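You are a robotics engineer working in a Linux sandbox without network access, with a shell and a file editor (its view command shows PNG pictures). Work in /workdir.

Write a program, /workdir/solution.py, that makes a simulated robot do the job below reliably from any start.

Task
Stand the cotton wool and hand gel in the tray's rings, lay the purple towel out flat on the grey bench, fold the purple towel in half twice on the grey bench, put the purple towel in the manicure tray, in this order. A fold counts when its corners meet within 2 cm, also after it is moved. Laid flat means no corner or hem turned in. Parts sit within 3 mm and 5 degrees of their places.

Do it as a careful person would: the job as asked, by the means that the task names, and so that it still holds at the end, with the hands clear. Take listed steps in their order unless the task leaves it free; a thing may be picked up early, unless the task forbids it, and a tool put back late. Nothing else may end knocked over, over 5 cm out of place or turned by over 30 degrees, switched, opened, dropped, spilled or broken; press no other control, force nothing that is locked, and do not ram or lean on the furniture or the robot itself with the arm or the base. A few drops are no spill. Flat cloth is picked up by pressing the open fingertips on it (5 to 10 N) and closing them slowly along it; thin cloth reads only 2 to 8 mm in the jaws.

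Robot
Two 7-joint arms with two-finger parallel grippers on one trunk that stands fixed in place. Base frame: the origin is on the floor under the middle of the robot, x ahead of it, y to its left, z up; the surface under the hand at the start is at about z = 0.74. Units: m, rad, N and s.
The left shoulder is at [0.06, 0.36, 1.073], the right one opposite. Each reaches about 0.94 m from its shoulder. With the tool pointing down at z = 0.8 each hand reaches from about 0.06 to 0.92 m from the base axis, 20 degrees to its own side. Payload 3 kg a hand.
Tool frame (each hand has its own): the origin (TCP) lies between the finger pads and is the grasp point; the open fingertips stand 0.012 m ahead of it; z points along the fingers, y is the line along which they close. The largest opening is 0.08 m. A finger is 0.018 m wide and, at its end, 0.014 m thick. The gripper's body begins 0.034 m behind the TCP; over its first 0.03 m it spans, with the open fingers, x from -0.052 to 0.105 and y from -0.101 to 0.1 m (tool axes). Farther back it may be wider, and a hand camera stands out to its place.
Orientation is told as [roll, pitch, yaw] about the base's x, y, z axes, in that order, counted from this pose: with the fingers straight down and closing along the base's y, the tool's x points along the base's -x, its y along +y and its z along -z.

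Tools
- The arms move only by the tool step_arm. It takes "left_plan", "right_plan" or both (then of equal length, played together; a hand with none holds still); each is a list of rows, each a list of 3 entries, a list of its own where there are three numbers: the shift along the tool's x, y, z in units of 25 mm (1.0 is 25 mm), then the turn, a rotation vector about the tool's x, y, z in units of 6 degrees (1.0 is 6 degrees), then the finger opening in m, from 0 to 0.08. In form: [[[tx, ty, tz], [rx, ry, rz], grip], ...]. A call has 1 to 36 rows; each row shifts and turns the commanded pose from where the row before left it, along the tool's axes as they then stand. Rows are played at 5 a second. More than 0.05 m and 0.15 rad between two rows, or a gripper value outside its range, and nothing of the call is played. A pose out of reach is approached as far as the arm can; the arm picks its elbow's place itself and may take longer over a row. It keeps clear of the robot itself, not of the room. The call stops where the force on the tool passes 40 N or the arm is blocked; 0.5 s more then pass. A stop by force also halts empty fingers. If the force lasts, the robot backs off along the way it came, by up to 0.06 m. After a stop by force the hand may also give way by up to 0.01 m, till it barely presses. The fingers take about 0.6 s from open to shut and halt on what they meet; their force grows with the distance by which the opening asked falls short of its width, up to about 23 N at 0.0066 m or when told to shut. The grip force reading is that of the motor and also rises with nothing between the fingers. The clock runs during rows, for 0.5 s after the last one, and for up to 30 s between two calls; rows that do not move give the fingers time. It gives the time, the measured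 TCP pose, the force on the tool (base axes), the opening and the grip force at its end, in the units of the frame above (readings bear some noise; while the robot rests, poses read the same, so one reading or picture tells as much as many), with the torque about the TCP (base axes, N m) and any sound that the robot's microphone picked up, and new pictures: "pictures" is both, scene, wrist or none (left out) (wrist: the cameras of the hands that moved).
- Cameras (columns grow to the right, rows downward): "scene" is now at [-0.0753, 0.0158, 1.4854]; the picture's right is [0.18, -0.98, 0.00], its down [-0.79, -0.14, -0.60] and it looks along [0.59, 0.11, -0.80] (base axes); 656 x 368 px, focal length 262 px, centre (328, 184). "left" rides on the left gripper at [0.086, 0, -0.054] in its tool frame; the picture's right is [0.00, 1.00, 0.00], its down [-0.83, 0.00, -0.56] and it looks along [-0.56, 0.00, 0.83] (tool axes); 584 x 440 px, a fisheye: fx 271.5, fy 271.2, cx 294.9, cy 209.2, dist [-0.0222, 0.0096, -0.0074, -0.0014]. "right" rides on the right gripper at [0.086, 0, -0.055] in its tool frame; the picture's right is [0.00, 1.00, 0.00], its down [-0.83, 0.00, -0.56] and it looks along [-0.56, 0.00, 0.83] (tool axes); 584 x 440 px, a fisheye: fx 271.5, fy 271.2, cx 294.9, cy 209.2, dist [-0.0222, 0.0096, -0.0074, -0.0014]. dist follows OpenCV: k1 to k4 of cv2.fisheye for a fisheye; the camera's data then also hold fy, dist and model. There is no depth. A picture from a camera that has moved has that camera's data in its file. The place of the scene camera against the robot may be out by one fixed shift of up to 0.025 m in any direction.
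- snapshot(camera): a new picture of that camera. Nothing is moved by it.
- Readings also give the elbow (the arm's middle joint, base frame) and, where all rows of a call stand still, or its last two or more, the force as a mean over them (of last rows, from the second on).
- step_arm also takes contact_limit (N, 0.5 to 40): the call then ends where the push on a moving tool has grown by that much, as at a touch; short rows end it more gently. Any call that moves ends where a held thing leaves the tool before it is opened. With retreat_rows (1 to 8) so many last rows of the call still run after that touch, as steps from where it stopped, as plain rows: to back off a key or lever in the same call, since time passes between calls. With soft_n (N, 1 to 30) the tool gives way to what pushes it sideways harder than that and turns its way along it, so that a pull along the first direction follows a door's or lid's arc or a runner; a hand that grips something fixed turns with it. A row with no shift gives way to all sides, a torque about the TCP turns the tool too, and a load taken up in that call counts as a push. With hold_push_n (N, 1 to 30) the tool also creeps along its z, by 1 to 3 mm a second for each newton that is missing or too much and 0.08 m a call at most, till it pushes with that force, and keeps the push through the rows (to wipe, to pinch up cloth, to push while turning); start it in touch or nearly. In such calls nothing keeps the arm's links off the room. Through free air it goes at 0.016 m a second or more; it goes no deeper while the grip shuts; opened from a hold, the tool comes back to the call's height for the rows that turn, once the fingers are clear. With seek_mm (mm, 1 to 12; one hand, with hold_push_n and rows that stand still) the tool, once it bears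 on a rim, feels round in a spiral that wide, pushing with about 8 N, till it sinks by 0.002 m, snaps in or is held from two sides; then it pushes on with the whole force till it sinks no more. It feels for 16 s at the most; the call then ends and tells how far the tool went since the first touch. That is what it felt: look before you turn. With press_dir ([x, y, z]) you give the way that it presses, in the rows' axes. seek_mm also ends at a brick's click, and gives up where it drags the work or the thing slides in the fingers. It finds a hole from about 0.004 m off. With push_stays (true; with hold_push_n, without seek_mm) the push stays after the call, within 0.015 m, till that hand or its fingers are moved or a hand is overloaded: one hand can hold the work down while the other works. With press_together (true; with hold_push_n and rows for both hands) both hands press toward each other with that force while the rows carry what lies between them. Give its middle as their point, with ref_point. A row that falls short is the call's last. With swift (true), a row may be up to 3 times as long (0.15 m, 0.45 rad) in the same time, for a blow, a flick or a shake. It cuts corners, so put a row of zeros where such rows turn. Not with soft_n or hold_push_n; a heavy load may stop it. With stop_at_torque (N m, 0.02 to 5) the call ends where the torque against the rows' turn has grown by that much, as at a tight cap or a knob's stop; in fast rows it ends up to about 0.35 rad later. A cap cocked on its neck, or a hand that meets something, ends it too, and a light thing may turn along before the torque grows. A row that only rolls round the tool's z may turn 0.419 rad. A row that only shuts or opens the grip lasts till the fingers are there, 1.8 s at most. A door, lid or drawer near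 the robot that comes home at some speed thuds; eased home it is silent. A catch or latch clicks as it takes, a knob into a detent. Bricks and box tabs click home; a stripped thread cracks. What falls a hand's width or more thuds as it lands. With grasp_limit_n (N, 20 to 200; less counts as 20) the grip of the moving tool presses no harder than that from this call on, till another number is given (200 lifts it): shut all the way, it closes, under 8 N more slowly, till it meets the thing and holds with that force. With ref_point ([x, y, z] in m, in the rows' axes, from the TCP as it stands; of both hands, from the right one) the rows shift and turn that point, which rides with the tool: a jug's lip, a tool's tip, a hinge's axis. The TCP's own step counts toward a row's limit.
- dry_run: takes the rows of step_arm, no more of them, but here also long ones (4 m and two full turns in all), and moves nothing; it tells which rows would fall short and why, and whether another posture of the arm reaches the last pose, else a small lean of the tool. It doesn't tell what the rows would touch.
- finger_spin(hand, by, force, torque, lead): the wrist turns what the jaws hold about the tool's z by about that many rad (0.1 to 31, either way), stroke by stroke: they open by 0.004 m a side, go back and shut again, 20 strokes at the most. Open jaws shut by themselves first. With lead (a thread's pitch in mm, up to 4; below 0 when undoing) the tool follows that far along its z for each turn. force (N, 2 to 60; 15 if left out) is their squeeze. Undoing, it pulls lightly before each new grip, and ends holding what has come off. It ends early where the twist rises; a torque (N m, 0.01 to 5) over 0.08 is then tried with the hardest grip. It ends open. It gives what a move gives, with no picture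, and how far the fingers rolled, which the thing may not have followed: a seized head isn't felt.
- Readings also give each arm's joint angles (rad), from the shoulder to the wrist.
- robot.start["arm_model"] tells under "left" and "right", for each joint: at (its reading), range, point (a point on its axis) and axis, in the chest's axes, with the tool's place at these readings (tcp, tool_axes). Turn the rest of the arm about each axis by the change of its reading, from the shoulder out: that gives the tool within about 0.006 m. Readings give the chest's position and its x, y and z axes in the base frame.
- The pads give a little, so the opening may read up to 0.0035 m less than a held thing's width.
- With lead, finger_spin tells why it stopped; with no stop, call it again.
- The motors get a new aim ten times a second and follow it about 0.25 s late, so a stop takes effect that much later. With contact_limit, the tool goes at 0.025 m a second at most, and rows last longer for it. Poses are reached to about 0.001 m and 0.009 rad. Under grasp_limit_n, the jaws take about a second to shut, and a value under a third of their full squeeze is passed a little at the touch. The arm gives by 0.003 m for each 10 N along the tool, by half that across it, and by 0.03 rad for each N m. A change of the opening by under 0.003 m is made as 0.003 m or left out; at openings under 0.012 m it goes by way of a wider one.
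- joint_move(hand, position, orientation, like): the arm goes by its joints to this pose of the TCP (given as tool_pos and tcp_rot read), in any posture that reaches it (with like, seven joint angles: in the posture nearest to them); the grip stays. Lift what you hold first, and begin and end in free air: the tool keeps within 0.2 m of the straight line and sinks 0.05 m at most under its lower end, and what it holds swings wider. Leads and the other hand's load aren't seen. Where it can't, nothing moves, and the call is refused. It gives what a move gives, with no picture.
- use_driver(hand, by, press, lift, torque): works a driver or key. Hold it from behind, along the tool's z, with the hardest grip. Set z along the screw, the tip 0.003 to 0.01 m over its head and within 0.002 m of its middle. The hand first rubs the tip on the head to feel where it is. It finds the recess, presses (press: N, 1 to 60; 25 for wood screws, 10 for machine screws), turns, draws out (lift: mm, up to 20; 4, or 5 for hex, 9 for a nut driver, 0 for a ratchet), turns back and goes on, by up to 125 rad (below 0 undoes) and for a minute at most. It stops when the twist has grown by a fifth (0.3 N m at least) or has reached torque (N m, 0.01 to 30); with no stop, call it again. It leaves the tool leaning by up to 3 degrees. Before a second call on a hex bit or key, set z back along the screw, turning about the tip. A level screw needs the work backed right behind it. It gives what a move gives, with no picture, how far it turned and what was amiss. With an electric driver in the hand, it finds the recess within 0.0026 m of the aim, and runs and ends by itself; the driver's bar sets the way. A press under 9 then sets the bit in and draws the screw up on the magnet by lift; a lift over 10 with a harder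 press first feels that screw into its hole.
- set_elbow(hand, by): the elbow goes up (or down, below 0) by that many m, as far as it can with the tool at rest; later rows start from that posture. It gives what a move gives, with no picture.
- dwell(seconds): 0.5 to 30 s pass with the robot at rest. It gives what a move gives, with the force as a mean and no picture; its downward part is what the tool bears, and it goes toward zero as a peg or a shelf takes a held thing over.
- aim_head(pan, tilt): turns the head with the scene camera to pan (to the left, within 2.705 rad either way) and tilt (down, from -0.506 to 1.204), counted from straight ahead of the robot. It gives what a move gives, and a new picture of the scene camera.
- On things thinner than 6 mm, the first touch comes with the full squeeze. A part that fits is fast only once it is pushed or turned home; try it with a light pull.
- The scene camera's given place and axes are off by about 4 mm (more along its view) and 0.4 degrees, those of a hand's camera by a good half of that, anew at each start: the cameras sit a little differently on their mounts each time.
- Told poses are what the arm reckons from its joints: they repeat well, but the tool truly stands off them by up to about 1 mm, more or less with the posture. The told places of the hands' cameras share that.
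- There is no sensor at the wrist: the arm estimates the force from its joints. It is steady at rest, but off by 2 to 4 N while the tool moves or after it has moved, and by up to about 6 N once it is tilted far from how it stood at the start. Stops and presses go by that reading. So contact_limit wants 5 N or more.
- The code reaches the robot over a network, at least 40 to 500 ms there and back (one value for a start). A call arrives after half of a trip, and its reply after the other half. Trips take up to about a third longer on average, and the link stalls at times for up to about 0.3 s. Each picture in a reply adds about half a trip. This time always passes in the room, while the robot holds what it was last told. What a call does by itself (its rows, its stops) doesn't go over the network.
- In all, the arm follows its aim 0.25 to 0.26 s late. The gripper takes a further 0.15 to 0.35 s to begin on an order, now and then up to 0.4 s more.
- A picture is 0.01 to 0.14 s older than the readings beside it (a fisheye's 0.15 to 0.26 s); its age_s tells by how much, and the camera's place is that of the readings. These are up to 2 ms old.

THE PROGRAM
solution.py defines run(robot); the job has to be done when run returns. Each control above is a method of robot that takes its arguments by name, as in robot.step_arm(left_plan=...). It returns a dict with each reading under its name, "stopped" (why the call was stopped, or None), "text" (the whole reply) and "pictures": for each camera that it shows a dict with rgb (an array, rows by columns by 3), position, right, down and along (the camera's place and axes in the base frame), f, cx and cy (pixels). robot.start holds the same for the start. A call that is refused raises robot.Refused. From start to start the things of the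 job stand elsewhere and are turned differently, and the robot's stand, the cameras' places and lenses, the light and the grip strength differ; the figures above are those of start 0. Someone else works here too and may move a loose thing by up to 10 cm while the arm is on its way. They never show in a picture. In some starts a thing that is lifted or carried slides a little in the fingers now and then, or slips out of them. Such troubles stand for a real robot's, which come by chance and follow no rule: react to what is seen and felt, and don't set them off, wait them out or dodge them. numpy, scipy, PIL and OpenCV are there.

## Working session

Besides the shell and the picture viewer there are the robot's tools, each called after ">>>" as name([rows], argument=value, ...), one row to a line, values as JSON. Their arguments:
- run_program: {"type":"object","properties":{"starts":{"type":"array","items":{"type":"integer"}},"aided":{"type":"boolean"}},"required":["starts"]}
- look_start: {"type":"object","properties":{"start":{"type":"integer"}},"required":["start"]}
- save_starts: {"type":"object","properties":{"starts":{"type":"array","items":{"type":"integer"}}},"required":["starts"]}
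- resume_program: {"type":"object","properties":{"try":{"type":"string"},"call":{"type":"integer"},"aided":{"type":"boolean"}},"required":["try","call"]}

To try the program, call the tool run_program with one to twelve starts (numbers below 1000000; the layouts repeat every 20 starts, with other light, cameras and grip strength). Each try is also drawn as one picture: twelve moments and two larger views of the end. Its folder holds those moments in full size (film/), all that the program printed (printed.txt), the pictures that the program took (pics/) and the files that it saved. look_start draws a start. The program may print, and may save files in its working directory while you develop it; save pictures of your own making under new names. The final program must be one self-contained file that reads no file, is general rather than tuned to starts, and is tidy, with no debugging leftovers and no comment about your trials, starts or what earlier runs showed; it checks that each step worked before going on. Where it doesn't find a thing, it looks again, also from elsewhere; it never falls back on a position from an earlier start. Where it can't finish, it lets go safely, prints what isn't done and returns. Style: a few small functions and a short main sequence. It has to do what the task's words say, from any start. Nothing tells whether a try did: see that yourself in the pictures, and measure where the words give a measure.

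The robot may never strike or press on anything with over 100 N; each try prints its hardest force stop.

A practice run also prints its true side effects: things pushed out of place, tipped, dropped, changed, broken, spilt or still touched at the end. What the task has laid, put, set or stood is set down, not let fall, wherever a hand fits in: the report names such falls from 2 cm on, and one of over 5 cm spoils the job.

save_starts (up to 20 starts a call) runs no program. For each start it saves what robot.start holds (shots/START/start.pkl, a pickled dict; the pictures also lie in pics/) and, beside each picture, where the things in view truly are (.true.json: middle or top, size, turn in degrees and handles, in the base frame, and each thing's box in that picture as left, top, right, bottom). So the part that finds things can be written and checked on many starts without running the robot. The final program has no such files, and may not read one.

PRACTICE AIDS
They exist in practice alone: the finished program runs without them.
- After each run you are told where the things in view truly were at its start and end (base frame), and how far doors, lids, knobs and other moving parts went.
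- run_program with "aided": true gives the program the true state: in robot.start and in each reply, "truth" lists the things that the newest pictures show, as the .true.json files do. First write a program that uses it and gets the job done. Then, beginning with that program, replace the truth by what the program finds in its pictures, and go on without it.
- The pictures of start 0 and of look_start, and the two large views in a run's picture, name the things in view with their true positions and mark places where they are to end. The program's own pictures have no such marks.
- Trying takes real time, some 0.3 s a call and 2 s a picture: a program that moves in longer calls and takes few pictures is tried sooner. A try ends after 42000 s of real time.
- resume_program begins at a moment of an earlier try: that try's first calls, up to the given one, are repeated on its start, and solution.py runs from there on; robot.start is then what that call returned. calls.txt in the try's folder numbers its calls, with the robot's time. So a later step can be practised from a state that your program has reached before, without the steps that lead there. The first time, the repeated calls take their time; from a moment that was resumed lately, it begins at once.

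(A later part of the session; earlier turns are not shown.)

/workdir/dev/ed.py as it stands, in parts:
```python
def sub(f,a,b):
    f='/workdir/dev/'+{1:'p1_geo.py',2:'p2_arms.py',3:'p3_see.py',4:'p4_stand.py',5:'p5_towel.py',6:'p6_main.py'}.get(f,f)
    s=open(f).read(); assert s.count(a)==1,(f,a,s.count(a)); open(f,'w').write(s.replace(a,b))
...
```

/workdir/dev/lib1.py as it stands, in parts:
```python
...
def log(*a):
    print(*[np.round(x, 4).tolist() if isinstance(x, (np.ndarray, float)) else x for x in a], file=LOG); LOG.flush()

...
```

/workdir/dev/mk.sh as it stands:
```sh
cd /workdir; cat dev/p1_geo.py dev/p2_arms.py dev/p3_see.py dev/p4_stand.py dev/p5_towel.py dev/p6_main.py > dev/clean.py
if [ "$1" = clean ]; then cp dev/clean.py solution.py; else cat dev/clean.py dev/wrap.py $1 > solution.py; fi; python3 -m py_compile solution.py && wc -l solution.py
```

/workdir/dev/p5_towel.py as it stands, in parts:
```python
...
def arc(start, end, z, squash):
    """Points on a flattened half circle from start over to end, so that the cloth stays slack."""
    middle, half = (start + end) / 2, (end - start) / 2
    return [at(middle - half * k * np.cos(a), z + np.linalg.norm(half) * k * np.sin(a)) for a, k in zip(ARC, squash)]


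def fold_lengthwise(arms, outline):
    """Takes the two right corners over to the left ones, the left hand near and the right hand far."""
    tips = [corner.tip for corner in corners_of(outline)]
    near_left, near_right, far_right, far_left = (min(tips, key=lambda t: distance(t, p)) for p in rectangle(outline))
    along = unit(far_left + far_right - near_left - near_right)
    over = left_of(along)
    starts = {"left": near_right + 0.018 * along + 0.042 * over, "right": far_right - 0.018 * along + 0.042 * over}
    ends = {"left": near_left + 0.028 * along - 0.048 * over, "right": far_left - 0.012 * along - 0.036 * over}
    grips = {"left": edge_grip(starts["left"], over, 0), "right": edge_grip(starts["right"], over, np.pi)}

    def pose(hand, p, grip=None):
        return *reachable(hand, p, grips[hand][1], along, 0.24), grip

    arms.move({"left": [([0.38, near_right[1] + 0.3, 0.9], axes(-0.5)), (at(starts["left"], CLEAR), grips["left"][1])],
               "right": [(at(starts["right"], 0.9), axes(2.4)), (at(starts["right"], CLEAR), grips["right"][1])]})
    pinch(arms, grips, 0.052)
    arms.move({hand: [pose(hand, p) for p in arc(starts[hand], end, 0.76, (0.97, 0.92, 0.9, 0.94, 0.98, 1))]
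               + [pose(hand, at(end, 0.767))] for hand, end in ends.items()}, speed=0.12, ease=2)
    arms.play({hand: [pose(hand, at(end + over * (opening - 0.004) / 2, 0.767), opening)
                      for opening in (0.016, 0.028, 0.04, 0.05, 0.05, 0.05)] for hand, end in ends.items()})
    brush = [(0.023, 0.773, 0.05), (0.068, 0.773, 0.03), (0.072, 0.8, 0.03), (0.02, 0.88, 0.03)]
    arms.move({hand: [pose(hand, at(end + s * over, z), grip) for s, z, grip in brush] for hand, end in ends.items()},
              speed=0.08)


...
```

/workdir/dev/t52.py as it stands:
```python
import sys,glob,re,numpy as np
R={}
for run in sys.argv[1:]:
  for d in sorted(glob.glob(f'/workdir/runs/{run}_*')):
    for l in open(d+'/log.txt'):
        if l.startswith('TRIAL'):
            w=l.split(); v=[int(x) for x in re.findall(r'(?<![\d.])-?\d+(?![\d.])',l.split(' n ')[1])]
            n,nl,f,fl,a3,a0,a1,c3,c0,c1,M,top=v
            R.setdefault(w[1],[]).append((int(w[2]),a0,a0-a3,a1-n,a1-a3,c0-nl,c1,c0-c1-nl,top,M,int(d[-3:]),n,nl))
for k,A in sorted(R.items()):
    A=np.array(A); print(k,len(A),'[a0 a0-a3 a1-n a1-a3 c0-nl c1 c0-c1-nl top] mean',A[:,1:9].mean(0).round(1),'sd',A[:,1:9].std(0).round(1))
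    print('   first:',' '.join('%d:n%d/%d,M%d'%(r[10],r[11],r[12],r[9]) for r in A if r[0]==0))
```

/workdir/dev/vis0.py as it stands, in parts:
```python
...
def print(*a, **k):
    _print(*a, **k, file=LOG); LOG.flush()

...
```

```bash
cd /workdir; cat dev/p1_geo.py dev/p2_arms.py
```

```text
"""Stands the cotton wool and the hand gel in the tray's rings, then lays the towel out, folds it twice and stows it.

Places are in the base frame, in metres. Points with two numbers lie in the plane of the bench.
"""
from collections import namedtuple
from contextlib import suppress
from itertools import permutations, takewhile

import cv2
import numpy as np
from scipy.interpolate import interp1d
from scipy.ndimage import gaussian_filter1d, maximum_filter1d
from scipy.optimize import least_squares
from scipy.spatial.transform import Rotation

# The robot
HANDS = ("left", "right")
SHOULDER = {"left": np.array([0.06, 0.36, 1.073]), "right": np.array([0.06, -0.36, 1.073])}
MID_YAW = {"left": np.radians(-50), "right": np.radians(75)}
PARKED = {"left": ([0.48, 0.36, 0.96], -0.6), "right": ([0.48, -0.48, 1.0], 1.2)}
CAMERA = np.array([0.086, 0.0, -0.054])
PAD = np.array([-0.0013, 0.046, 0.0054])
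FINGERTIP, OPEN, SHUT = 0.012, 0.08, 0.0
X, Y, UP = np.array([1.0, 0.0]), np.array([0.0, 1.0]), np.array([0.0, 0.0, 1.0])

# The things. A Band is the coloured part of a round thing: its radius and the heights of its ends over the foot.
Band = namedtuple("Band", "colour radius low high")
Thing = namedtuple("Thing", "name colour height hold band ring ring_place")
JAR = Thing("cotton wool", "gold", 0.068, 0.042,
            Band("shiny gold", 0.026, 0.054, 0.068), Band("thin gold", 0.031, 0.0, 0.014), (-0.101, 0.06))
GEL = Thing("hand gel", "blue", 0.088, 0.059,
            Band("blue", 0.016, 0.0, 0.068), Band("thin gold", 0.022, 0.0, 0.014), (-0.101, -0.06))
BENCH, BENCH_FRONT, TRAY_FLOOR, TRAY_RIM = 0.74, 0.27, 0.744, 0.76
TRAY_SIZE, WELL_PLACE = np.array([0.29, 0.33]), (0.043, 0.0)
TOWEL_LENGTH, TOWEL_WIDTH = 0.435, 0.274
CLEAR = 0.86  # with the tool this high, the fingers pass over all that stands on the bench


class Setback(Exception):
    """Something didn't go as meant: let go, look again and try anew."""


# ---------------------------------------------------------------- geometry

def unit(v):
    return np.asarray(v, float) / np.linalg.norm(v)


def left_of(v):
    return np.array([-v[1], v[0]])


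def heading(v):
    return np.arctan2(v[1], v[0])


def toward(angle):
    return np.array([np.cos(angle), np.sin(angle)])


def distance(a, b):
    return np.linalg.norm(np.subtract(a[:2], b[:2]))


def at(p, z):
    return np.array([p[0], p[1], z])


def axes(yaw=0.0, pitch=0.0, roll=0.0):
    """The tool's axes, as columns."""
    return Rotation.from_euler("xyz", [roll, pitch, yaw]).as_matrix() @ np.diag([-1.0, 1.0, -1.0])


def leaned(R, way, angle):
    """The axes R, tipped so that the fingers point by that angle toward way."""
    return Rotation.from_rotvec(np.cross(-UP, at(unit(way[:2]), 0)) * angle).as_matrix() @ R


def jaws_along(way, near_yaw):
    """Fingers down and closing along way: of the two yaws that do so, the one nearer to near_yaw."""
    return axes((heading(way) - near_yaw) % np.pi + near_yaw - np.pi / 2)


def nearer_hand(p):
    return min(HANDS, key=lambda hand: distance(p, SHOULDER[hand]))


def stretch(hand, p, R):
    """How far the wrist is from the shoulder at this pose."""
    out = at(p - SHOULDER[hand], 0)
    out = unit(out - R[:, 2] * (out @ R[:, 2]))
    return np.linalg.norm(p - 0.207 * R[:, 2] - 0.088 * out - SHOULDER[hand])


def reachable(hand, p, R, way=None, least=0.245):
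    """The pose at p that leans least from R, to or from way, and leaves the elbow within its range."""
    way = p - SHOULDER[hand] if way is None else way
    options = [leaned(R, way, sign * angle) for angle in np.arange(0, 0.71, 0.025) for sign in (1, -1)]
    return p, min(options, key=lambda S: max(0, least - stretch(hand, p, S), stretch(hand, p, S) - 0.705))


# ---------------------------------------------------------------- the arms

def split_yaw(hand, R):
    """The yaw of R, within that hand's range, and the lean that is left."""
    yaw = (heading(R[:, 1]) - MID_YAW[hand] + np.pi / 2) % (2 * np.pi) + MID_YAW[hand] - np.pi
    return yaw, Rotation.from_matrix(axes(yaw).T @ R).as_rotvec()


class Arms:
    """The robot with its latest readings. A pose is (place, axes, grip); what is None or left out stays as it was."""

    def __init__(self, robot):
        self.robot, self.now = robot, robot.start
        self.grip = dict.fromkeys(HANDS, OPEN)
        self.grey, self.mount = {}, {}

    def pos(self, hand):
        return np.array(self.now[hand + "_tool_pos"])

    def rot(self, hand):
        return axes(*self.now[hand + "_tcp_rot"][::-1])

    def opening(self, hand):
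        return self.now[hand + "_opening"]

    def picture(self, hand):
        """The hand's latest picture. The first one, of mostly bare bench, serves to calibrate its camera."""
        cam = self.now["pictures"][hand]
        if hand not in self.grey:
            self.grey[hand], self.mount[hand] = commonest_tint(cam), mount_error(cam, self.pos(hand), self.rot(hand))
        return dict(cam, grey=self.grey[hand], position=cam["position"] + self.rot(hand) @ self.mount[hand])

    def rows(self, hand, poses):
        p, R, rows = self.pos(hand), self.rot(hand), []
        for q, S, grip in poses:
            turn = Rotation.from_matrix(R.T @ S).as_rotvec()
            rows.append([(R.T @ (q - p) / 0.025).tolist(), (turn / np.radians(6)).tolist(), float(grip)])
            p, R = q, S
        return rows

    def play(self, paths, harmless=None, **options):
        """Plays a pose a row. Gives whether it was stopped, by a contact limit or for the harmless reason."""
        for i in range(0, max(map(len, paths.values())), 36):
            part = {hand: path[i:i + 36] for hand, path in paths.items()}
            self.now = self.robot.step_arm(**{h + "_plan": self.rows(h, part[h]) for h in part}, **options)
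            self.grip.update({hand: path[-1][2] for hand, path in part.items()})
            if self.now["stopped"] and ("contact_limit" in options or harmless and harmless in self.now["stopped"]):
                return True
            if self.now["stopped"] or any(np.linalg.norm(self.pos(h) - part[h][-1][0]) > 0.025 for h in part):
                raise Setback(self.now["stopped"] or "a pose is out of reach")
        return False

    def move(self, goals, speed=0.23, ease=1, rest=0, **options):
        """Takes the hands through their lists of poses, in step, then rests for some rows."""
        marks, grips = {}, {}
        for hand, poses in goals.items():
            way = [(self.pos(hand), self.rot(hand), self.grip[hand])]
            for pose in poses:
                way.append([old if new is None else new for old, new in zip(way[-1], (*pose, None, None))])
            marks[hand] = np.array([np.hstack([p, *split_yaw(hand, R)]) for p, R, _ in way])
            grips[hand] = [grip for _, _, grip in way]
        steps = np.diff(list(marks.values()), axis=1)
        shift = np.linalg.norm(steps[..., :3], axis=2)
        turn = np.abs(steps[..., 3]) + np.linalg.norm(steps[..., 4:], axis=2)
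        ends = np.r_[0, np.cumsum(np.maximum(shift * 5 / speed, turn / 0.135).max(0) + 1e-3)]
        count = int(np.ceil(ends[-1]))
        times = np.cumsum(np.convolve(np.ones(count), np.ones(ease) / ease)) / count * ends[-1]
        times = np.r_[times, [ends[-1]] * rest] - 1e-9
        paths = {hand: [(row[:3], axes(row[3]) @ Rotation.from_rotvec(row[4:]).as_matrix(), grips[hand][leg])
                        for row, leg in zip(interp1d(ends, marks[hand], axis=0)(times), np.searchsorted(ends, times))]
                 for hand in goals}
        return self.play(paths, **options)

    def travel(self, goals, **options):
        """Takes the hands up, over and down to one pose each. A hand without one is parked."""
        ways = {}
        for hand, (place, yaw) in PARKED.items():
            p, R, *grip = goals.get(hand, (np.array(place), axes(yaw)))
            up, over = (at(q, max(q[2], CLEAR)) for q in (self.pos(hand), p))
            ways[hand] = [reachable(hand, up, self.rot(hand)), (*reachable(hand, over, R), *grip), (p, R)]
        self.move(ways, **options)

    def look(self, hand, eye, yaw=0.0, pitch=0.4):
        """A picture from the hand's camera at eye."""
        R = axes(yaw, pitch)
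        self.travel({hand: (*reachable(hand, eye - R @ CAMERA, R), OPEN)}, rest=2, pictures="wrist")
        return self.picture(hand)
```

```bash
cd /workdir; cat > dev/t60.py <<'E'
import sys,glob,re,numpy as np
def corners(l): return np.array([[0,0]]+[list(map(int,x.split())) for x in l.split('rel ')[1].split(',')])
def rot(v,deg): a=np.radians(deg); return v@np.array([[np.cos(a),-np.sin(a)],[np.sin(a),np.cos(a)]])
for run in sys.argv[1:]:
  for d in sorted(glob.glob(f'/workdir/runs/{run}_*')):
    s=''; deg=0; seen=False
    for l in open(d+'/log.txt'):
        if 'lies_as True' in l: deg=int(re.search(r'deg (-?\d+)',l).group(1))
        if 'fold_lengthwise open' in l:
            K=rot(corners(l),deg); w=l.split()
            s='F1 top %2s z0 %2s z3 %2s near(%3d %3d) far(%3d %3d)'%(w[6],w[8],w[11],*(K[0]-K[1]),*(K[3]-K[2])); seen=False
        if 'fold_across open' in l and not seen:
            seen=True; K=rot(corners(l),deg); D=np.linalg.norm(K[:,None]-K[None],axis=2)
            s+=' F2 c0(%3d %3d) c3(%3d %3d) c1(%3d %3d) M%2d'%(*(K[0]-K[2]),*(K[3]-K[2]),*(K[1]-K[2]),D.max())
        if l.startswith('END') and 'MAX' in l: s+=' END '+re.search(r'MAX (\d+)',l).group(1)
    print(d[-12:].replace('_start',' '),s)
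E
python3 dev/t60.py 029 030 031 033 038 039
```

```text
029 220 F1 top 22 z0 10 z3 22 near( 13  -6) far(  1  -6) F2 c0(  8  -8) c3(  1  -2) c1( -4  -1) M13 END 15
029 221 F1 top 24 z0  9 z3 22 near(  7   3) far(  1  -5) F2 c0(  5   0) c3(  1   0) c1( -6   0) M12 END 12
029 222 F1 top 25 z0 19 z3 22 near(  9   3) far( -1  -7) F2 c0(  5   0) c3(  0  -2) c1( -7  -1) M13 END 11
029 223 F1 top 24 z0 13 z3 21 near( 12   2) far(  4  -8) F2 c0( 11  -3) c3(  4  -3) c1(  2  -2) M11 END 12
029 224 F1 top 22 z0 16 z3 22 near(  8   0) far(  2  -7) F2 c0( 11  -3) c3(  2  -1) c1( -3  -1) M15 END 13
029 225 F1 top 24 z0 17 z3 22 near(  8   2) far(  0  -4) F2 c0(  9   1) c3(  0   1) c1( -5   0) M14 END 11
029 226 F1 top 21 z0 13 z3 21 near( 11  -5) far( -2  -7) F2 c0(  4  -5) c3( -2  -1) c1( -8   3) M16 END 19
029 227 F1 top 25 z0 13 z3 19 near( 11   5) far(  1  -4) F2 c0(  5  -1) c3(  2   0) c1( -5  -1) M11 END 12
029 236 F1 top 25 z0 12 z3 22 near(  8   6) far(  1  -4) F2 c0( 12   5) c3(  1   1) c1(  0   3) M13 END 14
029 237 F1 top 24 z0 15 z3 22 near( 10   5) far(  3  -9) F2 c0( 10   1) c3(  3  -3) c1( -1  -1) M13 END 12
029 238 F1 top 23 z0 13 z3 22 near(  9   2) far(  0  -5) F2 c0( 11   0) c3(  0   1) c1( -2   1) M13 END 14
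029 239 F1 top 23 z0 14 z3 23 near( 13  -5) far( -1 -11) F2 c0( 10  -3) c3( -1  -4) c1( -5   8) M18 END 22
030 240 F1 top 26 z0 11 z3 21 near( 11   8) far(  6  -4) F2 c0( 17   8) c3(  6   0) c1(  7  -1) M19 END 14
030 241 F1 top 25 z0  8 z3 21 near( 13   3) far(  2  -2) F2 c0(  7   0) c3(  2   1) c1( -5   3) M14 END 17
030 242 F1 top 26 z0 17 z3 20 near( 14   7) far(  9  -7) F2 c0(  6  -5) c3(  9  -3) c1( -9 -15) M21 END 15
030 243 F1 top 25 z0 18 z3 22 near(  9   4) far(  3  -7) F2 c0( 14   2) c3(  3   0) c1(  1  -4) M15 END 15
030 244 F1 top 25 z0 17 z3 21 near( 12   4) far(  2  -4) F2 c0(  8  -1) c3(  2   0) c1( -4   0) M13 END 13
030 245 F1 top 25 z0 16 z3 21 near( 13   7) far(  4 -12) F2 c0( 13   0) c3(  5  -6) c1(  3  -3) M14 END 11
030 246 F1 top 26 z0  9 z3 21 near(  9   4) far(  2  -1) F2 c0( 15   7) c3(  2   3) c1(  0   6) M17 END 16
030 247 F1 top 20 z0 18 z3 19 near( 13  -5) far(  0  -3) F2 c0(  7  -3) c3(  0  -1) c1(  0   4) M11 END 16
030 248 F1 top 27 z0 16 z3 21 near( 12   7) far(  6  -9) F2 c0(  7   7) c3(  8  -3) c1(  0   0) M11 END 13
030 249 F1 top 24 z0 19 z3 20 near( 11   2) far(  1  -3) F2 c0( 10   1) c3(  0   0) c1( -3   0) M13 END 14
030 250 F1 top 26 z0 15 z3 21 near( 11   6) far(  4  -9) F2 c0( 18   3) c3(  3  -2) c1(  8   3) M18 END 17
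030 251 F1 top 26 z0 14 z3 22 near( 13  12) far(  8 -11) F2 c0( 18   0) c3(  8  -5) c1(  8  -6) M18 END 14
031 252 F1 top 25 z0 16 z3 22 near( 10   4) far(  3  -2) F2 c0( 13   7) c3(  2   3) c1(  3   4) M15 END 15
031 253 F1 top 25 z0  9 z3 21 near(  8   1) far(  3  -2) F2 c0( 10   8) c3(  4   1) c1( -4  10) M15 END 14
031 254 F1 top 26 z0 12 z3 18 near( 12   6) far( 10  -9) F2 c0( -4   0) c3(  9  -7) c1(-12  -7) M22 END 24
031 255 F1 top 25 z0 19 z3 23 near( 14   1) far(  5  -9) F2 c0( 16   4) c3(  5  -2) c1( 11   0) M17 END 12
031 256 F1 top 25 z0 15 z3 21 near( 13   5) far(  8  -8) F2 c0( 15   5) c3(  7  -3) c1(  6   2) M16 END 15
031 257  END 285
031 258 F1 top 21 z0 20 z3 20 near( 16  -4) far(  0  -3) F2 c0(  2  -9) c3(  0   0) c1( -9   0) M15 END 19
031 259 F1 top 23 z0 14 z3 18 near( 13   2) far(  5  -9) F2 c0(  5  -4) c3(  3  -6) c1(  3  -2) M 7 END 12
031 260 F1 top 27 z0 12 z3 21 near( 18   2) far( -1  -1) F2 c0( -5   1) c3( -2   4) c1( -6   2) M 6 END 20
031 261 F1 top 25 z0 17 z3 23 near( 11   7) far(  3  -7) F2 c0( 14  10) c3(  4   0) c1(  2   5) M17 END 17
031 262 F1 top 25 z0 17 z3 21 near( 11   3) far(  5  -3) F2 c0( 10  -1) c3(  4   1) c1( -1  -1) M12 END 12
031 263 F1 top 26 z0 11 z3 20 near( 13   9) far(  7  -4) F2 c0( 20   0) c3(  6   0) c1( 15  -4) M20 END 13
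033 297 F1 top 26 z0 13 z3 22 near( 11   7) far(  6  -6) F2 c0( 14   3) c3(  5   0) c1(  3   0) M14 END 11
033 298 F1 top 25 z0 17 z3 20 near( 13   9) far( 10 -11) F2 c0( 19  -3) c3( 10  -5) c1( 10 -10) M19 END 20
033 299 F1 top 21 z0 15 z3 21 near(  9   0) far(  2  -1) F2 c0( 10   0) c3(  1   4) c1( -4   2) M14 END 12
033 300 F1 top 26 z0 16 z3 21 near( 13   8) far( 10  -9) F2 c0( 12   3) c3(  9  -4) c1(  4  -2) M12 END 11
033 301 F1 top 26 z0  9 z3 22 near(  9   7) far(  4  -7) F2 c0( 16   5) c3(  4   0) c1(  2  -1) M17 END 14
033 302 F1 top 25 z0 15 z3 21 near( 10   5) far(  5  -3) F2 c0( 13   2) c3(  5   0) c1(  0   1) M14 END 12
033 303 F1 top 25 z0 15 z3 21 near( 14   6) far( 10  -7) F2 c0(  7  -4) c3( 11  -3) c1(-13 -19) M29 END 29
033 304 F1 top 25 z0 16 z3 20 near(  9   9) far(  5  -3) F2 c0( 19   3) c3(  5   0) c1(  8  -2) M19 END 18
033 305 F1 top 25 z0 18 z3 21 near( 15   8) far( 10  -7) F2 c0(  6  -5) c3( 10  -2) c1(-11 -17) M26 END 26
033 306 F1 top 26 z0 15 z3 21 near( 11   8) far(  8  -5) F2 c0( 12   0) c3(  8  -1) c1( -3  -3) M16 END 14
033 307 F1 top 25 z0 16 z3 22 near( 11   6) far(  9  -7) F2 c0( 18   7) c3(  8  -1) c1(  7   2) M19 END 18
033 314 F1 top 26 z0 11 z3 20 near( 11   8) far( 10  -2) F2 c0( 18   9) c3(  9   0) c1( 10   3) M20 END 18
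038 320 F1 top 23 z0 12 z3 21 near(  7   3) far(  2  -8)
038 321 F1 top 26 z0 18 z3 21 near( 13   5) far(  4  -6)
038 322 F1 top 24 z0 16 z3 22 near(  8   1) far(  1  -6)
038 323 F1 top 26 z0 12 z3 21 near(  5  10) far(  2   1)
038 324 F1 top 25 z0 13 z3 21 near( 10   7) far(  1  -6)
038 325 F1 top 26 z0 14 z3 17 near( 13   4) far(  6  -6)
038 326 F1 top 25 z0 10 z3 21 near(  8   8) far(  4  -7)
038 327 F1 top 25 z0  9 z3 20 near(  8   0) far( -1   0)
038 328 F1 top 24 z0  9 z3 22 near(  9   0) far(  2  -3)
038 329 F1 top 22 z0 18 z3 22 near( 11  -2) far( -3  -4)
038 330 F1 top 25 z0 13 z3 20 near( 16  10) far(  7  -6)
038 331 F1 top 22 z0  9 z3 22 near(  9  -1) far(  0  -2)
039 332 F1 top 21 z0  9 z3 21 near( 13  -8) far( -3  -5)
039 333 F1 top 25 z0 15 z3 22 near( 10   5) far(  4  -2)
039 334 F1 top 24 z0 13 z3 21 near( 11   5) far(  7  -3)
039 335 F1 top 26 z0 13 z3 21 near( 13   5) far(  0  -4)
039 336 F1 top 24 z0 15 z3 21 near( 10   2) far(  0  -5)
039 337 F1 top 25 z0  9 z3 22 near( 10  10) far(  5  -5)
039 338 F1 top 24 z0 15 z3 22 near(  9   3) far(  3  -3)
039 339 F1 top 22 z0 20 z3 21 near( 13   0) far(  5 -13)
039 340 F1 top 26 z0 12 z3 22 near( 12   6) far(  8  -5)
039 343 F1 top 26 z0 13 z3 21 near(  9   7) far(  3  -6)
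039 345 F1 top 26 z0 14 z3 22 near(  9  10) far(  4  -5)
039 350 F1 top 25 z0 12 z3 22 near(  8   6) far(  4  -6)
```

```bash
cd /workdir; awk '/^def fold_lengthwise/,/^def fold_across/' runs/033_start297/solution.py | head -30; cat dev/x5.py | head -50; python3 dev/t52.py 039 2>&1 | tail -30
```

```text
def fold_lengthwise(arms, outline):
    """Takes the two right corners over to the left ones, left hand near and right hand far, the edge between taut."""
    tips = [corner.tip for corner in corners_of(outline)]
    near_left, near_right, far_right, far_left = (min(tips, key=lambda tip: distance(tip, p)) for p in rectangle(outline))
    along = unit(far_left + far_right - near_left - near_right)
    over = left_of(along)
    starts = {"left": near_right + 0.018 * along + 0.042 * over, "right": far_right - 0.018 * along + 0.042 * over}
    ends = {"left": near_left + 0.031 * along - 0.0475 * over, "right": far_left - 0.009 * along - 0.034 * over}
    taut = {"left": ends["left"] - 0.004 * along, "right": ends["right"] + 0.004 * along}
    grips = {"left": edge_grip(starts["left"], over, 0), "right": edge_grip(starts["right"], over, np.pi)}

    def pose(hand, p, grip=None):
        return *reachable(hand, p, grips[hand][1], along, 0.24), grip

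    arms.move({"left": [([0.38, near_right[1] + 0.3, 0.9], axes(-0.5)), (at(starts["left"], CLEAR), grips["left"][1])],
               "right": [(at(starts["right"], 0.9), axes(2.4)), (at(starts["right"], CLEAR), grips["right"][1])]})
    pinch(arms, grips, 0.052)
    arms.move({hand: [pose(hand, p) for p in arc(starts[hand], taut[hand], 0.76, (0.97, 0.92, 0.9, 0.94, 0.98, 1))]
               + [pose(hand, at(end, 0.767))] for hand, end in ends.items()}, speed=0.12, ease=2)
    arms.play({hand: [pose(hand, at(end + over * (opening - 0.004) / 2, 0.767), opening)
                      for opening in (0.016, 0.028, 0.04, 0.05, 0.05, 0.05)] for hand, end in ends.items()})
    brush = [(0.023, 0.773, 0.05), (0.068, 0.773, 0.03), (0.072, 0.8, 0.03), (0.02, 0.88, 0.03)]
    arms.move({hand: [pose(hand, at(end + s * over, z), grip) for s, z, grip in brush] for hand, end in ends.items()}, speed=0.08)


def fold_across(arms, outline):
def stand_things(arms): return survey(arms, rough_place(arms, "left", "pink"))[0]
def trial1(arms, outline, pull, last):
    tips = [corner.tip for corner in corners_of(outline)]
    near_left, near_right, far_right, far_left = (min(tips, key=lambda tip: distance(tip, p)) for p in rectangle(outline))
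    along = unit(far_left + far_right - near_left - near_right)
    over = left_of(along)
    starts = {"left": near_right + 0.018 * along + 0.042 * over, "right": far_right - 0.018 * along + 0.042 * over}
    ends = {"left": near_left + 0.03 * along - 0.046 * over, "right": far_left - 0.01 * along - 0.035 * over}
    grips = {"left": edge_grip(starts["left"], over, 0), "right": edge_grip(starts["right"], over, np.pi)}
    K0 = _K(); idx = {"left": np.argmin(np.linalg.norm(K0[:, :2] - near_right, axis=1)), "right": np.argmin(np.linalg.norm(K0[:, :2] - far_right, axis=1))}
    def rel(base=None):
        K = _K(); out = []
        for h in HANDS:
            d = K[idx[h]] - (arms.pos(h) if base is None else at(base[h], BENCH)); out.append(_mm([d[:2] @ along, d[:2] @ over, d[2]]))
        return "[" + " / ".join(out) + "]"
    def pose(hand, p, grip=None): return *reachable(hand, p, grips[hand][1], along, 0.24), grip
    note = [rel(starts)]
    arms.move({"left": [([0.38, near_right[1] + 0.3, 0.9], axes(-0.5)), (at(starts["left"], CLEAR), grips["left"][1])],
               "right": [(at(starts["right"], 0.9), axes(2.4)), (at(starts["right"], CLEAR), grips["right"][1])]})
    pinch(arms, grips, 0.052)
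    note += [_mm([arms.opening(h) * 10 for h in HANDS]), rel()]
    W = {h: [p + at(along, 0) * s * pull / 2 * w for p, w in zip(arc(starts[h], ends[h], 0.76, (0.97, 0.92, 0.9, 0.94, 0.98, 1)), (0, .3, .7, 1, 1, 1))] + [at(ends[h], .767)] for h, s in zip(HANDS, (-1, 1))}
    arms.move({h: [pose(h, p) for p in W[h]] for h in HANDS}, speed=0.12, ease=2, pictures="both")
    note += [_mm([arms.opening(h) * 10 for h in HANDS]), rel()]
    if last:
        arms.play({hand: [pose(hand, at(end + over * (opening - 0.004) / 2, 0.767), opening) for opening in (0.016, 0.028, 0.04, 0.05, 0.05, 0.05)] for hand, end in ends.items()})
        note.append(rel(ends))
        brush = [(0.023, 0.773, 0.05), (0.068, 0.773, 0.03), (0.072, 0.8, 0.03), (0.02, 0.88, 0.03)]
        arms.move({hand: [pose(hand, at(end + s * over, z), grip) for s, z, grip in brush] for hand, end in ends.items()}, speed=0.08)
        note.append(rel(ends))
    _log("TRIAL", _S["n"], "pull %d" % round(pull * 1000), "idx", *idx.values(), *note)
    if not last:
        arms.move({h: [pose(h, p) for p in W[h][-2::-1] + [at(starts[h] - 0.012 * over, .764)]] for h in HANDS}, speed=0.14, ease=2)
        arms.move({h: [pose(h, at(starts[h] - 0.03 * over, .764), .04), pose(h, at(starts[h] - 0.07 * over, .766), .04), pose(h, at(starts[h] - 0.07 * over, .88), .04)] for h in HANDS}, speed=0.08)
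def run(robot):
    try:
        arms = Arms(_Robot(robot)); tray = stand_things(arms); near = rough_place(arms, "right", "purple"); lane = free_lane(arms, tray, near); lay = _layout(robot)
        done, fresh = 0, False
        for attempt in range(15):
            try:
                outline = look_at_towel(arms, near, BENCH + 0.004)
                if fresh and lies_as(outline, TOWEL_LENGTH, TOWEL_WIDTH, 0.013):
                    fresh = False; done += 1
                    trial1(arms, outline, (0.0, 0.008, -0.008)[(done + lay) % 3], done == 5)
                    if done == 5: look_at_towel(arms, near + .07 * Y, BENCH + .007); break
                else:
                    lay_flat(arms, hem_corners(outline, X if attempt else -X), lane); near = np.array([0.54, lane]); fresh = True
            except Setback: let_go(arms); fresh = False
    except Exception: _log(_tb.format_exc())
B 15 [a0 a0-a3 a1-n a1-a3 c0-nl c1 c0-c1-nl top] mean [  9.5   6.8 -11.7  -6.7  -4.3  -0.5  -3.8  43.3] sd [2.7 2.2 4.5 2.3 5.  5.2 2.  1.4]
   first: 332:n13/-9,M17 335:n14/5,M15 338:n10/3,M14 340:n12/6,M14 343:n10/8,M11
E 14 [a0 a0-a3 a1-n a1-a3 c0-nl c1 c0-c1-nl top] mean [  9.2   6.2 -12.5  -7.9  -8.4  -2.6  -5.7  42.7] sd [2.3 2.  2.5 2.3 4.6 3.7 2.2 1.4]
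   first: 333:n11/5,M13 336:n10/3,M14 339:n13/0,M12 350:n9/6,M13
F 14 [a0 a0-a3 a1-n a1-a3 c0-nl c1 c0-c1-nl top] mean [  9.6   6.4 -11.1  -7.9  -8.3  -2.6  -5.7  42.4] sd [2.8 1.3 3.  2.2 5.2 3.9 3.3 1.5]
   first: 334:n12/5,M15 337:n10/10,M15 345:n9/11,M19
```

```bash
cd /workdir; python3 - <<'E'
exec(open('/workdir/dev/ed.py').read())
print(open('/workdir/dev/ed.py').read())
E
```

```text
def sub(f,a,b):
    f='/workdir/dev/'+{1:'p1_geo.py',2:'p2_arms.py',3:'p3_see.py',4:'p4_stand.py',5:'p5_towel.py',6:'p6_main.py'}.get(f,f)
    s=open(f).read(); assert s.count(a)==1,(f,a,s.count(a)); open(f,'w').write(s.replace(a,b))
def between(f,a,b,new):
    f='/workdir/dev/'+{1:'p1_geo.py',2:'p2_arms.py',3:'p3_see.py',4:'p4_stand.py',5:'p5_towel.py',6:'p6_main.py'}.get(f,f)
    s=open(f).read(); i=s.index(a); j=s.index(b,i) if b else len(s); open(f,'w').write(s[:i]+new+s[j:])
```

```bash
cd /workdir; cat dev/p3_see.py dev/p4_stand.py
```

```text
# ---------------------------------------------------------------- pictures

# A colour is told by r = log(red / green) and b = log(blue / green), counted from the bench's grey, and by the green.
# Its patches are tidied in steps: a size over 0 closes gaps of that width, one under 0 removes what is thinner.
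Colour = namedtuple("Colour", "test tidying")
COLOURS = {
    "pink": Colour(lambda r, b, green: (r + b > 0.1) & (r > 0.04) & (b < 0.16), [-0.015]),
    "gold": Colour(lambda r, b, green: (r - b > 0.09) & (b < 0), [-0.008, 0.014]),
    "thin gold": Colour(lambda r, b, green: (r - b > 0.09) & (b < 0), [-0.0015]),
    "shiny gold": Colour(lambda r, b, green: (r - b > 0.09) & (b < 0) | (green > 178) & ((r < 0.06) | (b < 0.02)),
                         [-0.01]),
    "blue": Colour(lambda r, b, green: (r < -0.15) & (b > 0.03), [-0.002, 0.03]),
    "purple": Colour(lambda r, b, green: (b > 0.23) & (r > 0.04), [-0.003, 0.003]),
    "vivid": Colour(lambda r, b, green: np.hypot(r, b) > 0.3, [-0.008]),
}


def project(cam, points):
    x, y, z = ((points - np.array(cam["position"])) @ cam[axis] for axis in ("right", "down", "along"))
    off = np.hypot(x, y) + 1e-9
    angle = np.minimum(np.arctan2(off, z), 1.5)
    bent = angle * np.polyval([*cam["dist"][::-1], 1], angle ** 2) if "dist" in cam else np.tan(angle)
    return cam["cx"] + cam["f"] * x * bent / off, cam["cy"] + cam.get("fy", cam["f"]) * y * bent / off


def sample(cam, layers, points):
    """What a picture's layers hold at a grid of points."""
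    return cv2.remap(layers, *np.float32(project(cam, points)), cv2.INTER_LINEAR)


def tints(rgb):
    light = np.log(cv2.GaussianBlur(rgb.astype(np.float32), (0, 0), 0.8) + 5)
    return light[..., ::2] - light[..., 1:2]


def commonest_tint(cam):
    tint = tints(cam["rgb"])[cam["rgb"][..., 1] > 60]
    counts, reds, blues = np.histogram2d(*tint.T, bins=80, range=[(-0.4, 0.4)] * 2)
    i, j = np.unravel_index(cv2.GaussianBlur(counts, (0, 0), 1.5).argmax(), counts.shape)
    return np.float32([reds[i], blues[j]]) + 0.005


def mount_error(cam, p, R):
    """How far a hand's camera sits from its told place, in tool axes, judged by the open hand's black pads."""
    pads = p + np.array([PAD, PAD * [1, -1, 1]]) @ R.T
    light, seen = cv2.GaussianBlur(cam["rgb"][..., 1], (0, 0), 1), []
    for u, v in np.int32(project(cam, pads)).T:
        window = light[v - 50:v + 50, u - 45:u + 45]
        dark = np.uint8(window <= np.sqrt(np.percentile(window, 8) * np.median(window)))
        _, _, stats, middles = cv2.connectedComponentsWithStats(cv2.morphologyEx(dark, cv2.MORPH_OPEN, np.ones((5, 5))))
        seen.append(middles[1 + stats[1:, cv2.CC_STAT_AREA].argmax()] + [u - 45, v - 50])
    fit = least_squares(lambda shift: np.ravel(np.transpose(project(cam, pads - R @ shift)) - seen), np.zeros(3))
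    return fit.x if np.abs(fit.fun).max() < 2.5 and np.abs(fit.x).max() < 0.01 else np.zeros(3)


def shows(cam, colour, points):
    """Whether the picture has that colour at each of a grid of points."""
    tint, rgb = sample(cam, tints(cam["rgb"]) - cam["grey"], points), sample(cam, cam["rgb"], points)
    return COLOURS[colour].test(tint[..., 0], tint[..., 1], rgb[..., 1]) & (rgb.max(-1) > 20)


def whiteness(cam, points):
    """The mean brightness at a grid of points, with the tray's pink counted as dark."""
    return np.mean(sample(cam, cam["rgb"], points)[..., 1] * ~shows(cam, "pink", points))


def area(outline):
    return cv2.contourArea(np.float32(outline), oriented=True)


def patches(cam, colour, centre, z, half=0.4, step=0.001):
    """The anticlockwise outlines of a colour's patches as they fall on the plane at height z, largest first."""
    line = np.arange(-half, half, step)
    grid = np.stack(np.broadcast_arrays(centre[0] + line, centre[1] + line[:, None], z), -1)
    mask = np.uint8(shows(cam, colour, grid))
    for size in COLOURS[colour].tidying:
        disc = cv2.getStructuringElement(cv2.MORPH_ELLIPSE, (round(abs(size) / step) | 1,) * 2)
        mask = cv2.morphologyEx(mask, cv2.MORPH_CLOSE if size > 0 else cv2.MORPH_OPEN, disc)
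    edges = cv2.findContours(mask, cv2.RETR_CCOMP, cv2.CHAIN_APPROX_NONE)[0]
    outlines = [centre[:2] + line[edge[::-1, 0]] for edge in edges]
    return sorted((outline for outline in outlines if area(outline) > 1e-4), key=area, reverse=True)


def box(outline, way=X):
    """The least rectangle round an outline: its middle, its axis nearest to way, and its size along and across."""
    angle = np.radians(cv2.minAreaRect(np.float32(outline))[2])
    along = max((toward(angle + k * np.pi / 2) for k in range(4)), key=lambda axis: axis @ way)
    frame = np.array([along, left_of(along)])
    low, high = (outline @ frame.T).min(0), (outline @ frame.T).max(0)
    return (low + high) / 2 @ frame, along, high - low


def fit_band(cam, band, foot):
    """The foot of the upright band that is seen close to the given one, or None."""
    eye, ways, z = np.array(cam["position"]), toward(np.arange(32) * np.pi / 16), foot[2] + band.high

    def misfit(foot, outline):
        ends = foot + np.outer([band.low, band.high], UP)
        scale = (eye[2] - z) / (eye[2] - ends[:, 2:])
        return ((eye + (ends - eye) * scale)[:, :2] @ ways + band.radius * scale).max(0) - (outline @ ways).max(0)

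    for outline in patches(cam, band.colour, foot, z, 0.08, 0.0004):
        fit = least_squares(misfit, foot, args=[outline], x_scale=0.01, loss="soft_l1", f_scale=0.0005)
        if np.abs(fit.fun).mean() < 0.0016 and np.abs(fit.x - foot).max() < 0.025:
            return fit.x
    return None


Corner = namedtuple("Corner", "index tip back fore angle blunt")


def evenly(outline):
    """The outline, smoothed, with a point at every millimetre."""
    loop = gaussian_filter1d(outline, 1.2, axis=0, mode="wrap")
    loop = np.vstack([loop, loop[:1]])
    run = np.r_[0, np.cumsum(np.linalg.norm(np.diff(loop, axis=0), axis=1))]
    return np.stack([np.interp(np.arange(0, run[-1], 0.001), run, column) for column in loop.T], -1)


def line_through(points):
    middle = points.mean(0)
    way = np.linalg.svd(points - middle, full_matrices=False)[2][0]
    return middle, way * np.sign(way @ (points[-1] - points[0]))


def meeting(line, other):
    (p, u), (q, v) = line, other
    return p + u * ((q - p) @ left_of(v)) / (u @ left_of(v))


def corners_of(outline):
    """The corners of an even, anticlockwise outline, with the ways in which its two edges leave each."""
    before, after = outline - np.roll(outline, 15, 0), np.roll(outline, -15, 0) - outline
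    turn = (heading(after.T) - heading(before.T) + np.pi) % (2 * np.pi) - np.pi
    found = []
    for i in np.flatnonzero((turn > 0.7) & (turn == maximum_filter1d(turn, 31, mode="wrap"))):
        back, fore = (line_through(outline[(i + sign * np.arange(5, 32)) % len(outline)]) for sign in (-1, 1))
        tip = meeting(back, fore)
        blunt = np.linalg.norm(outline - tip, axis=1).min()
        found.append(Corner(i, tip, back[1], fore[1], np.arccos(back[1] @ fore[1]), blunt))
    return found


def rectangle(outline):
    """Where the outline's four sides meet: near left, near right, far right, far left."""
    middle, along, size = box(outline)
    sides = []
    for k in range(4):
        out = toward(heading(along) + (k + 1) * np.pi / 2)
        reach, span = (outline - middle) @ out, (outline - middle) @ left_of(out)
        sides.append(line_through(outline[(reach > reach.max() - 0.03) & (np.abs(span) < span.max() - 0.025)]))
    return np.array([meeting(sides[k], sides[(k + 1) % 4]) for k in range(4)])


class Tray(namedtuple("Tray", "middle way")):
    """The tray's middle, and the way from its rings to its well."""

    def place(self, offset):
        return self.middle + np.asarray(offset) @ [self.way, left_of(self.way)]

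    def covers(self, p, margin):
        return np.all(np.abs([self.way, left_of(self.way)] @ (p - self.middle)) < TRAY_SIZE / 2 + margin)

    def floor_at(self, p):
        return TRAY_FLOOR if self.covers(p, 0) else BENCH


def tray_in(cam):
    ring_side = np.stack(np.mgrid[-0.135:-0.065:0.002, -0.1:0.1:0.002], -1)
    for outline in patches(cam, "pink", cam["position"], TRAY_RIM):
        middle, way, size = box(outline)
        if np.abs(np.sort(size) - TRAY_SIZE).max() < 0.015:
            way = way if size[0] < size[1] else left_of(way)
            return max((Tray(middle, way), Tray(middle, -way)),
                       key=lambda tray: shows(cam, "gold", np.insert(tray.place(ring_side), 2, TRAY_RIM, -1)).sum())
    return None


# ---------------------------------------------------------------- finding things

VANTAGES = np.array([(0.0, 0.0), (-0.12, 0.08), (0.15, 0.08), (0.0, -0.2)])


def rough_place(arms, hand, colour):
    """Where the head's camera showed a large patch of that colour, or else the place under the hand."""
    cam = arms.robot.start["pictures"]["scene"]
    seen = patches(dict(cam, grey=commonest_tint(cam)), colour, 0.55 * X, TRAY_RIM, 0.7, 0.003)
    seen = [outline for outline in seen if area(outline) > 0.015 and np.ptp(outline, axis=0).max() < 0.5]
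    return box(seen[0])[0] if seen else arms.pos(hand)[:2]


def thing_in(cam, thing, tray):
    """The rough place of the patch of the thing's colour closest to the tray, or else of a scrap that is no ring's."""
    found = []
    for outline in patches(cam, thing.colour, tray.middle, BENCH + (thing.band.low + thing.band.high) / 2):
        place, scrap = outline.mean(0), area(outline) < 0.7 * thing.band.radius ** 2
        of_ring = scrap and min(distance(place, tray.place(each.ring_place)) for each in (JAR, GEL)) < 0.07
        if np.ptp(outline, axis=0).max() < 0.1 and outline[:, 0].min() > BENCH_FRONT and not of_ring:
            found.append((scrap, distance(place, tray.middle), *place))
    return np.array(min(found)[2:]) if found else None


def survey(arms, near, things=(), first=0):
    """Finds the tray, and the rough places of the things, from one vantage after another."""
    tray, places = None, dict.fromkeys(things)
    for offset in np.roll(VANTAGES, -first, axis=0):
        cam = arms.look("left", at(near + offset + [0.02, 0.08], BENCH + 0.4))
        tray = tray or tray_in(cam)
        if tray:
            near = tray.middle
            places = {thing: thing_in(cam, thing, tray) if place is None else place for thing, place in places.items()}
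            if all(place is not None for place in places.values()):
                return tray, places
    raise Setback("the tray, the cotton wool or the hand gel is not to be seen")


def look_down(arms, band, near):
    """The foot of a ring or a thing, as seen from straight above, or None if it isn't upright. Also the picture."""
    for _ in range(2):
        cam = arms.look("left", near + (band.high + 0.17) * UP, -np.pi / 2 * (near[0] > 0.68), 0.2)
        foot, seen = fit_band(cam, band, near), patches(cam, band.colour, near, near[2] + band.high, 0.08)
        if foot is not None or not seen:
            break
        near = at(box(seen[0])[0], near[2])
    return foot, cam


def lying_in(cam, thing, near):
    """The foot of a thing that lies on its side close to near, and the way from there to its top."""
    band = thing.band
    length, z = band.high - band.low, BENCH + band.radius
    for outline in patches(cam, thing.colour, near, z + 0.002, 0.08, 0.0005):
        middle, way, size = box(outline)
        if (size[0] > size[1]) != (length > 2 * band.radius):
            way, size = left_of(way), size[::-1]
        if abs(size[0] - length) < 0.02 and abs(size[1] - 2 * band.radius) < 0.012 and size.max() > 1.3 * size.min():
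            spots = np.stack(np.mgrid[length / 2 + 0.007:length / 2 + 0.018:0.001, -0.006:0.006:0.001], -1)
            white = max((way, -way),
                        key=lambda w: whiteness(cam, np.insert(middle + spots @ [w, left_of(w)], 2, z, -1)))
            top = -white if band.low else white
            return middle - top * (band.low + band.high) / 2, top
    raise Setback(f"the {thing.name} is to be found neither standing nor lying")


# ---------------------------------------------------------------- standing things in their rings

def holding_axes(places, other):
    """Axes at which the hand's body keeps off the other thing at all these places, with as little turn as may be."""
    def merit(yaw):
        x, y = axes(yaw)[:2, :2].T @ (other - np.array(places)).T
        return min(np.max([-0.052 - x, x - 0.105, np.abs(y) - 0.1], axis=0).min(), 0.025) - 0.002 * abs(yaw)

    closest = min(places, key=lambda p: distance(p, SHOULDER["left"]))
    return reachable("left", at(closest, 0.825), axes(max(np.radians(np.arange(-200, 50, 10)), key=merit)))[1]


def route(start, end, other):
    """Short stages from start to end that pass the other thing at a distance."""
    marks, side = [start, end], left_of(unit(end - start))
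    if abs((other - start) @ side) < 0.08 and (other - start) @ (other - end) < 0:
        roomy = [p for p in (other + 0.09 * side, other - 0.09 * side) if distance(p, SHOULDER["left"]) > 0.33]
        marks.insert(1, min(roomy or [other + 0.09 * X], key=lambda p: distance(p, start) + distance(p, end)))
    return [start] + [p for a, b in zip(marks, marks[1:])
                      for p in np.linspace(a, b, int(distance(a, b) / 0.04) + 2)[1:]]


def colour_edge(arms, thing):
    """How far down the held thing its front turns less red (gold to white, white to blue): this tells a slide."""
    drop, angle = np.mgrid[0.004:0.045:0.0005, -0.7:0.7:0.1]
    front = [thing.band.radius * np.cos(angle), thing.band.radius * np.sin(angle), thing.hold - thing.height + drop]
    points = arms.pos("left") + np.stack(front, -1) @ axes(split_yaw("left", arms.rot("left"))[0]).T
    cam = arms.picture("left")
    red = np.median(sample(cam, tints(cam["rgb"]), points)[..., 0], axis=1)
    return drop[np.argmax(np.cumsum(red - (red.max() + red.min()) / 2)), 0]


def grasp(arms, thing, p):
    """Lowers the open hand to p and shuts it on the thing."""
    arms.move({"left": [(p,)]}, speed=0.08, contact_limit=10)
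    if arms.pos("left")[2] > p[2] + 0.008:
        raise Setback(f"the fingers don't get round the {thing.name}")
    arms.move({"left": [(None, None, SHUT)]}, rest=4, pictures="wrist")
    if abs(arms.opening("left") - 2 * thing.band.radius) > 0.005:
        raise Setback(f"the {thing.name} is not in the fingers")


def take(arms, thing, foot, R, settled):
    """Grips the thing, after a last look at it unless it has twice been found in the same place."""
    arms.travel({"left": (foot + (thing.height + 0.045) * UP, R, OPEN)}, rest=2, pictures="wrist")
    seen = fit_band(arms.picture("left"), thing.band, foot)
    if (not settled if seen is None else distance(seen, foot) > 0.007):
        raise Setback(f"the {thing.name} has been moved")
    grasp(arms, thing, foot + thing.hold * UP)


def set_upright(arms, thing, foot, top, other, tray):
    """Lays a fallen thing on the free bench beyond the tray. If it lies there already, tips it onto its foot."""
    hold, radius = max(thing.hold, 0.05), thing.band.radius
    start, spot = foot + hold * top, np.array([0.72, tray.middle[1] + 0.25])
    ready = distance(start, spot) < 0.06 and top @ Y > 0.95
    facing = -top if ready else other - start
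    R = jaws_along(left_of(top), np.clip(split_yaw("left", axes(heading(facing)))[0], -2.0, -0.2))
    lean = 0.3 if ready or distance(start, other) < 0.16 else 0.0
    p, S = reachable("left", at(start, tray.floor_at(start) + radius + 0.002), leaned(R, facing, lean))
    arms.travel({"left": (p + 0.06 * UP, S, 2 * radius + 0.016)})
    grasp(arms, thing, p)
    if ready:
        way = [(at(start, BENCH + hold + 0.012),), (None, leaned(R, top, 1.05))]
    else:
        turn = Rotation.from_euler("z", heading(Y) - heading(top)).as_matrix()
        stages = [start, *route(other + unit(start - other) * max(distance(start, other), 0.11), spot, other)]
        way = [reachable("left", at(stage, TRAY_RIM + radius + 0.024), R) for stage in stages] + [(None, turn @ S)]
    arms.move({"left": way}, speed=0.12, ease=2)
    arms.move({"left": [(at(arms.pos("left"), BENCH + (hold if ready else radius)),)]}, speed=0.025, contact_limit=7)
    arms.move({"left": [(None, None, OPEN)]}, rest=3)
    arms.move({"left": [(arms.pos("left") - 0.08 * arms.rot("left")[:, 2],)]}, speed=0.1)


def carry(arms, thing, stages, tray):
    """Carries the thing just over the rim, watching it at each stage. Gives the tool's height over its foot."""
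    R, width, edge, hold = arms.rot("left"), arms.opening("left"), colour_edge(arms, thing), thing.hold
    for i, stage in enumerate(stages):
        arms.move({"left": [(at(stage, TRAY_RIM + 0.007 + hold), R)]}, speed=0.12, rest=1, pictures="wrist")
        slid = colour_edge(arms, thing) - edge
        hold = thing.hold + slid
        if abs(arms.opening("left") - width) > 0.003 or not -0.003 < slid < 0.012:
            back = list(takewhile(lambda p: tray.covers(p, 0.035), stages[i:0:-1]))
            if back and arms.opening("left") > 0.01:
                back.append(stages[i - len(back)])
                arms.move({"left": [(at(p, arms.pos("left")[2] + 0.024), R) for p in back]}, speed=0.12, ease=2)
            raise Setback(f"the {thing.name} slipped")
    return hold


def seat(arms, ring, hold):
    """Lowers the held thing into the ring under it, feeling for the hole if it meets the ring's edge."""
    arms.move({"left": [(at(ring, TRAY_FLOOR + hold - 0.001),)]}, speed=0.025, contact_limit=7)
    if arms.pos("left")[2] - hold > TRAY_FLOOR + 0.005:
        arms.now = arms.robot.step_arm(left_plan=[[[0, 0, 0], [0, 0, 0], SHUT]] * 3, hold_push_n=8, seek_mm=4)
    if arms.pos("left")[2] - hold > TRAY_FLOOR + 0.01:
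        raise Setback("the ring's hole was not found")
    arms.move({"left": [(None, None, min(OPEN, arms.opening("left") + 0.025))]}, rest=3)


def stand_things(arms):
    """Stands both things in their rings. Gives the tray as it stands once both have been seen in there."""
    tray, todo, before = Tray(rough_place(arms, "left", "pink"), X), [JAR, GEL], np.zeros(2)
    setbacks = 0
    for _ in range(18):
        thing, other = todo[0], GEL if todo[0] is JAR else JAR
        try:
            tray, places = survey(arms, tray.middle, (thing, other), setbacks // 2)
            ring, rough = at(tray.place(thing.ring_place), TRAY_FLOOR), at(places[thing], BENCH)
            if distance(rough, ring) > 0.04:
                ring = look_down(arms, thing.ring, ring)[0]
            foot, cam = look_down(arms, thing.band, rough)
            if foot is None:
                fallen = lying_in(cam, thing, rough)
                if todo == [JAR, GEL] and distance(rough, places[GEL]) < 0.13:
                    todo.reverse()  # the gel is in the hand's way
                else:
                    set_upright(arms, thing, *fallen, places[other], tray)
            elif ring is None:
                raise Setback(f"the ring of the {thing.name} is not to be seen")
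            elif distance(foot, ring) < 0.011 and foot[2] < TRAY_FLOOR + 0.007:
                todo.remove(thing)
            else:
                floor = tray.floor_at(foot[:2])
                foot = at(foot, floor if foot[2] < floor + 0.007 else foot[2])
                settled, before = distance(foot, before) < 0.003, foot
                take(arms, thing, foot, holding_axes([foot[:2], ring[:2]], places[other]), settled)
                seat(arms, ring, carry(arms, thing, route(foot[:2], ring[:2], places[other]), tray))
            setbacks = 0
        except Setback:
            setbacks += 1
            let_go(arms)
        if not todo:
            return tray
    raise Setback("still out of its ring: " + ", ".join(thing.name for thing in todo))


def let_go(arms):
    """Sets down whatever is held, well in from the bench's edge, opens the fingers and lifts the hands clear."""
    def attempt(places, **options):
        with suppress(Setback):
            if places:
                arms.move({hand: [reachable(hand, p, arms.rot(hand))] for hand, p in places.items()}, **options)

    holding = [hand for hand in HANDS if arms.grip[hand] == SHUT and arms.opening(hand) > 0.0012]
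    attempt({hand: np.array([0.65, arms.pos(hand)[1], CLEAR]) for hand in holding if arms.pos(hand)[2] > 0.95})
    attempt({hand: at(arms.pos(hand), BENCH + 0.03) for hand in holding}, contact_limit=7)
    arms.move({hand: [(None, None, OPEN)] for hand in HANDS}, rest=3)
    attempt({hand: at(arms.pos(hand), CLEAR + 0.02) for hand in HANDS if arms.pos(hand)[2] < CLEAR}, speed=0.1)
```

```bash
cd /workdir; mkdir -p dev/parts_a; cp dev/p?_*.py dev/parts_a/; python3 - <<'E'
exec(open('/workdir/dev/ed.py').read())
sub(5,'''    """Takes the two right corners over to the left ones, the left hand near and the right hand far."""''','''    """Takes the two right corners over to the left ones, left hand near and right hand far, the edge between taut."""''')
sub(5,'''    ends = {"left": near_left + 0.028 * along - 0.048 * over, "right": far_left - 0.012 * along - 0.036 * over}
''','''    ends = {"left": near_left + 0.03 * along - 0.048 * over, "right": far_left - 0.011 * along - 0.034 * over}
    taut = {"left": ends["left"] - 0.004 * along, "right": ends["right"] + 0.004 * along}
''')
sub(5,'arc(starts[hand], end, 0.76, (0.97','arc(starts[hand], taut[hand], 0.76, (0.97')
E
sh dev/mk.sh
```

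```text
934 solution.py
```

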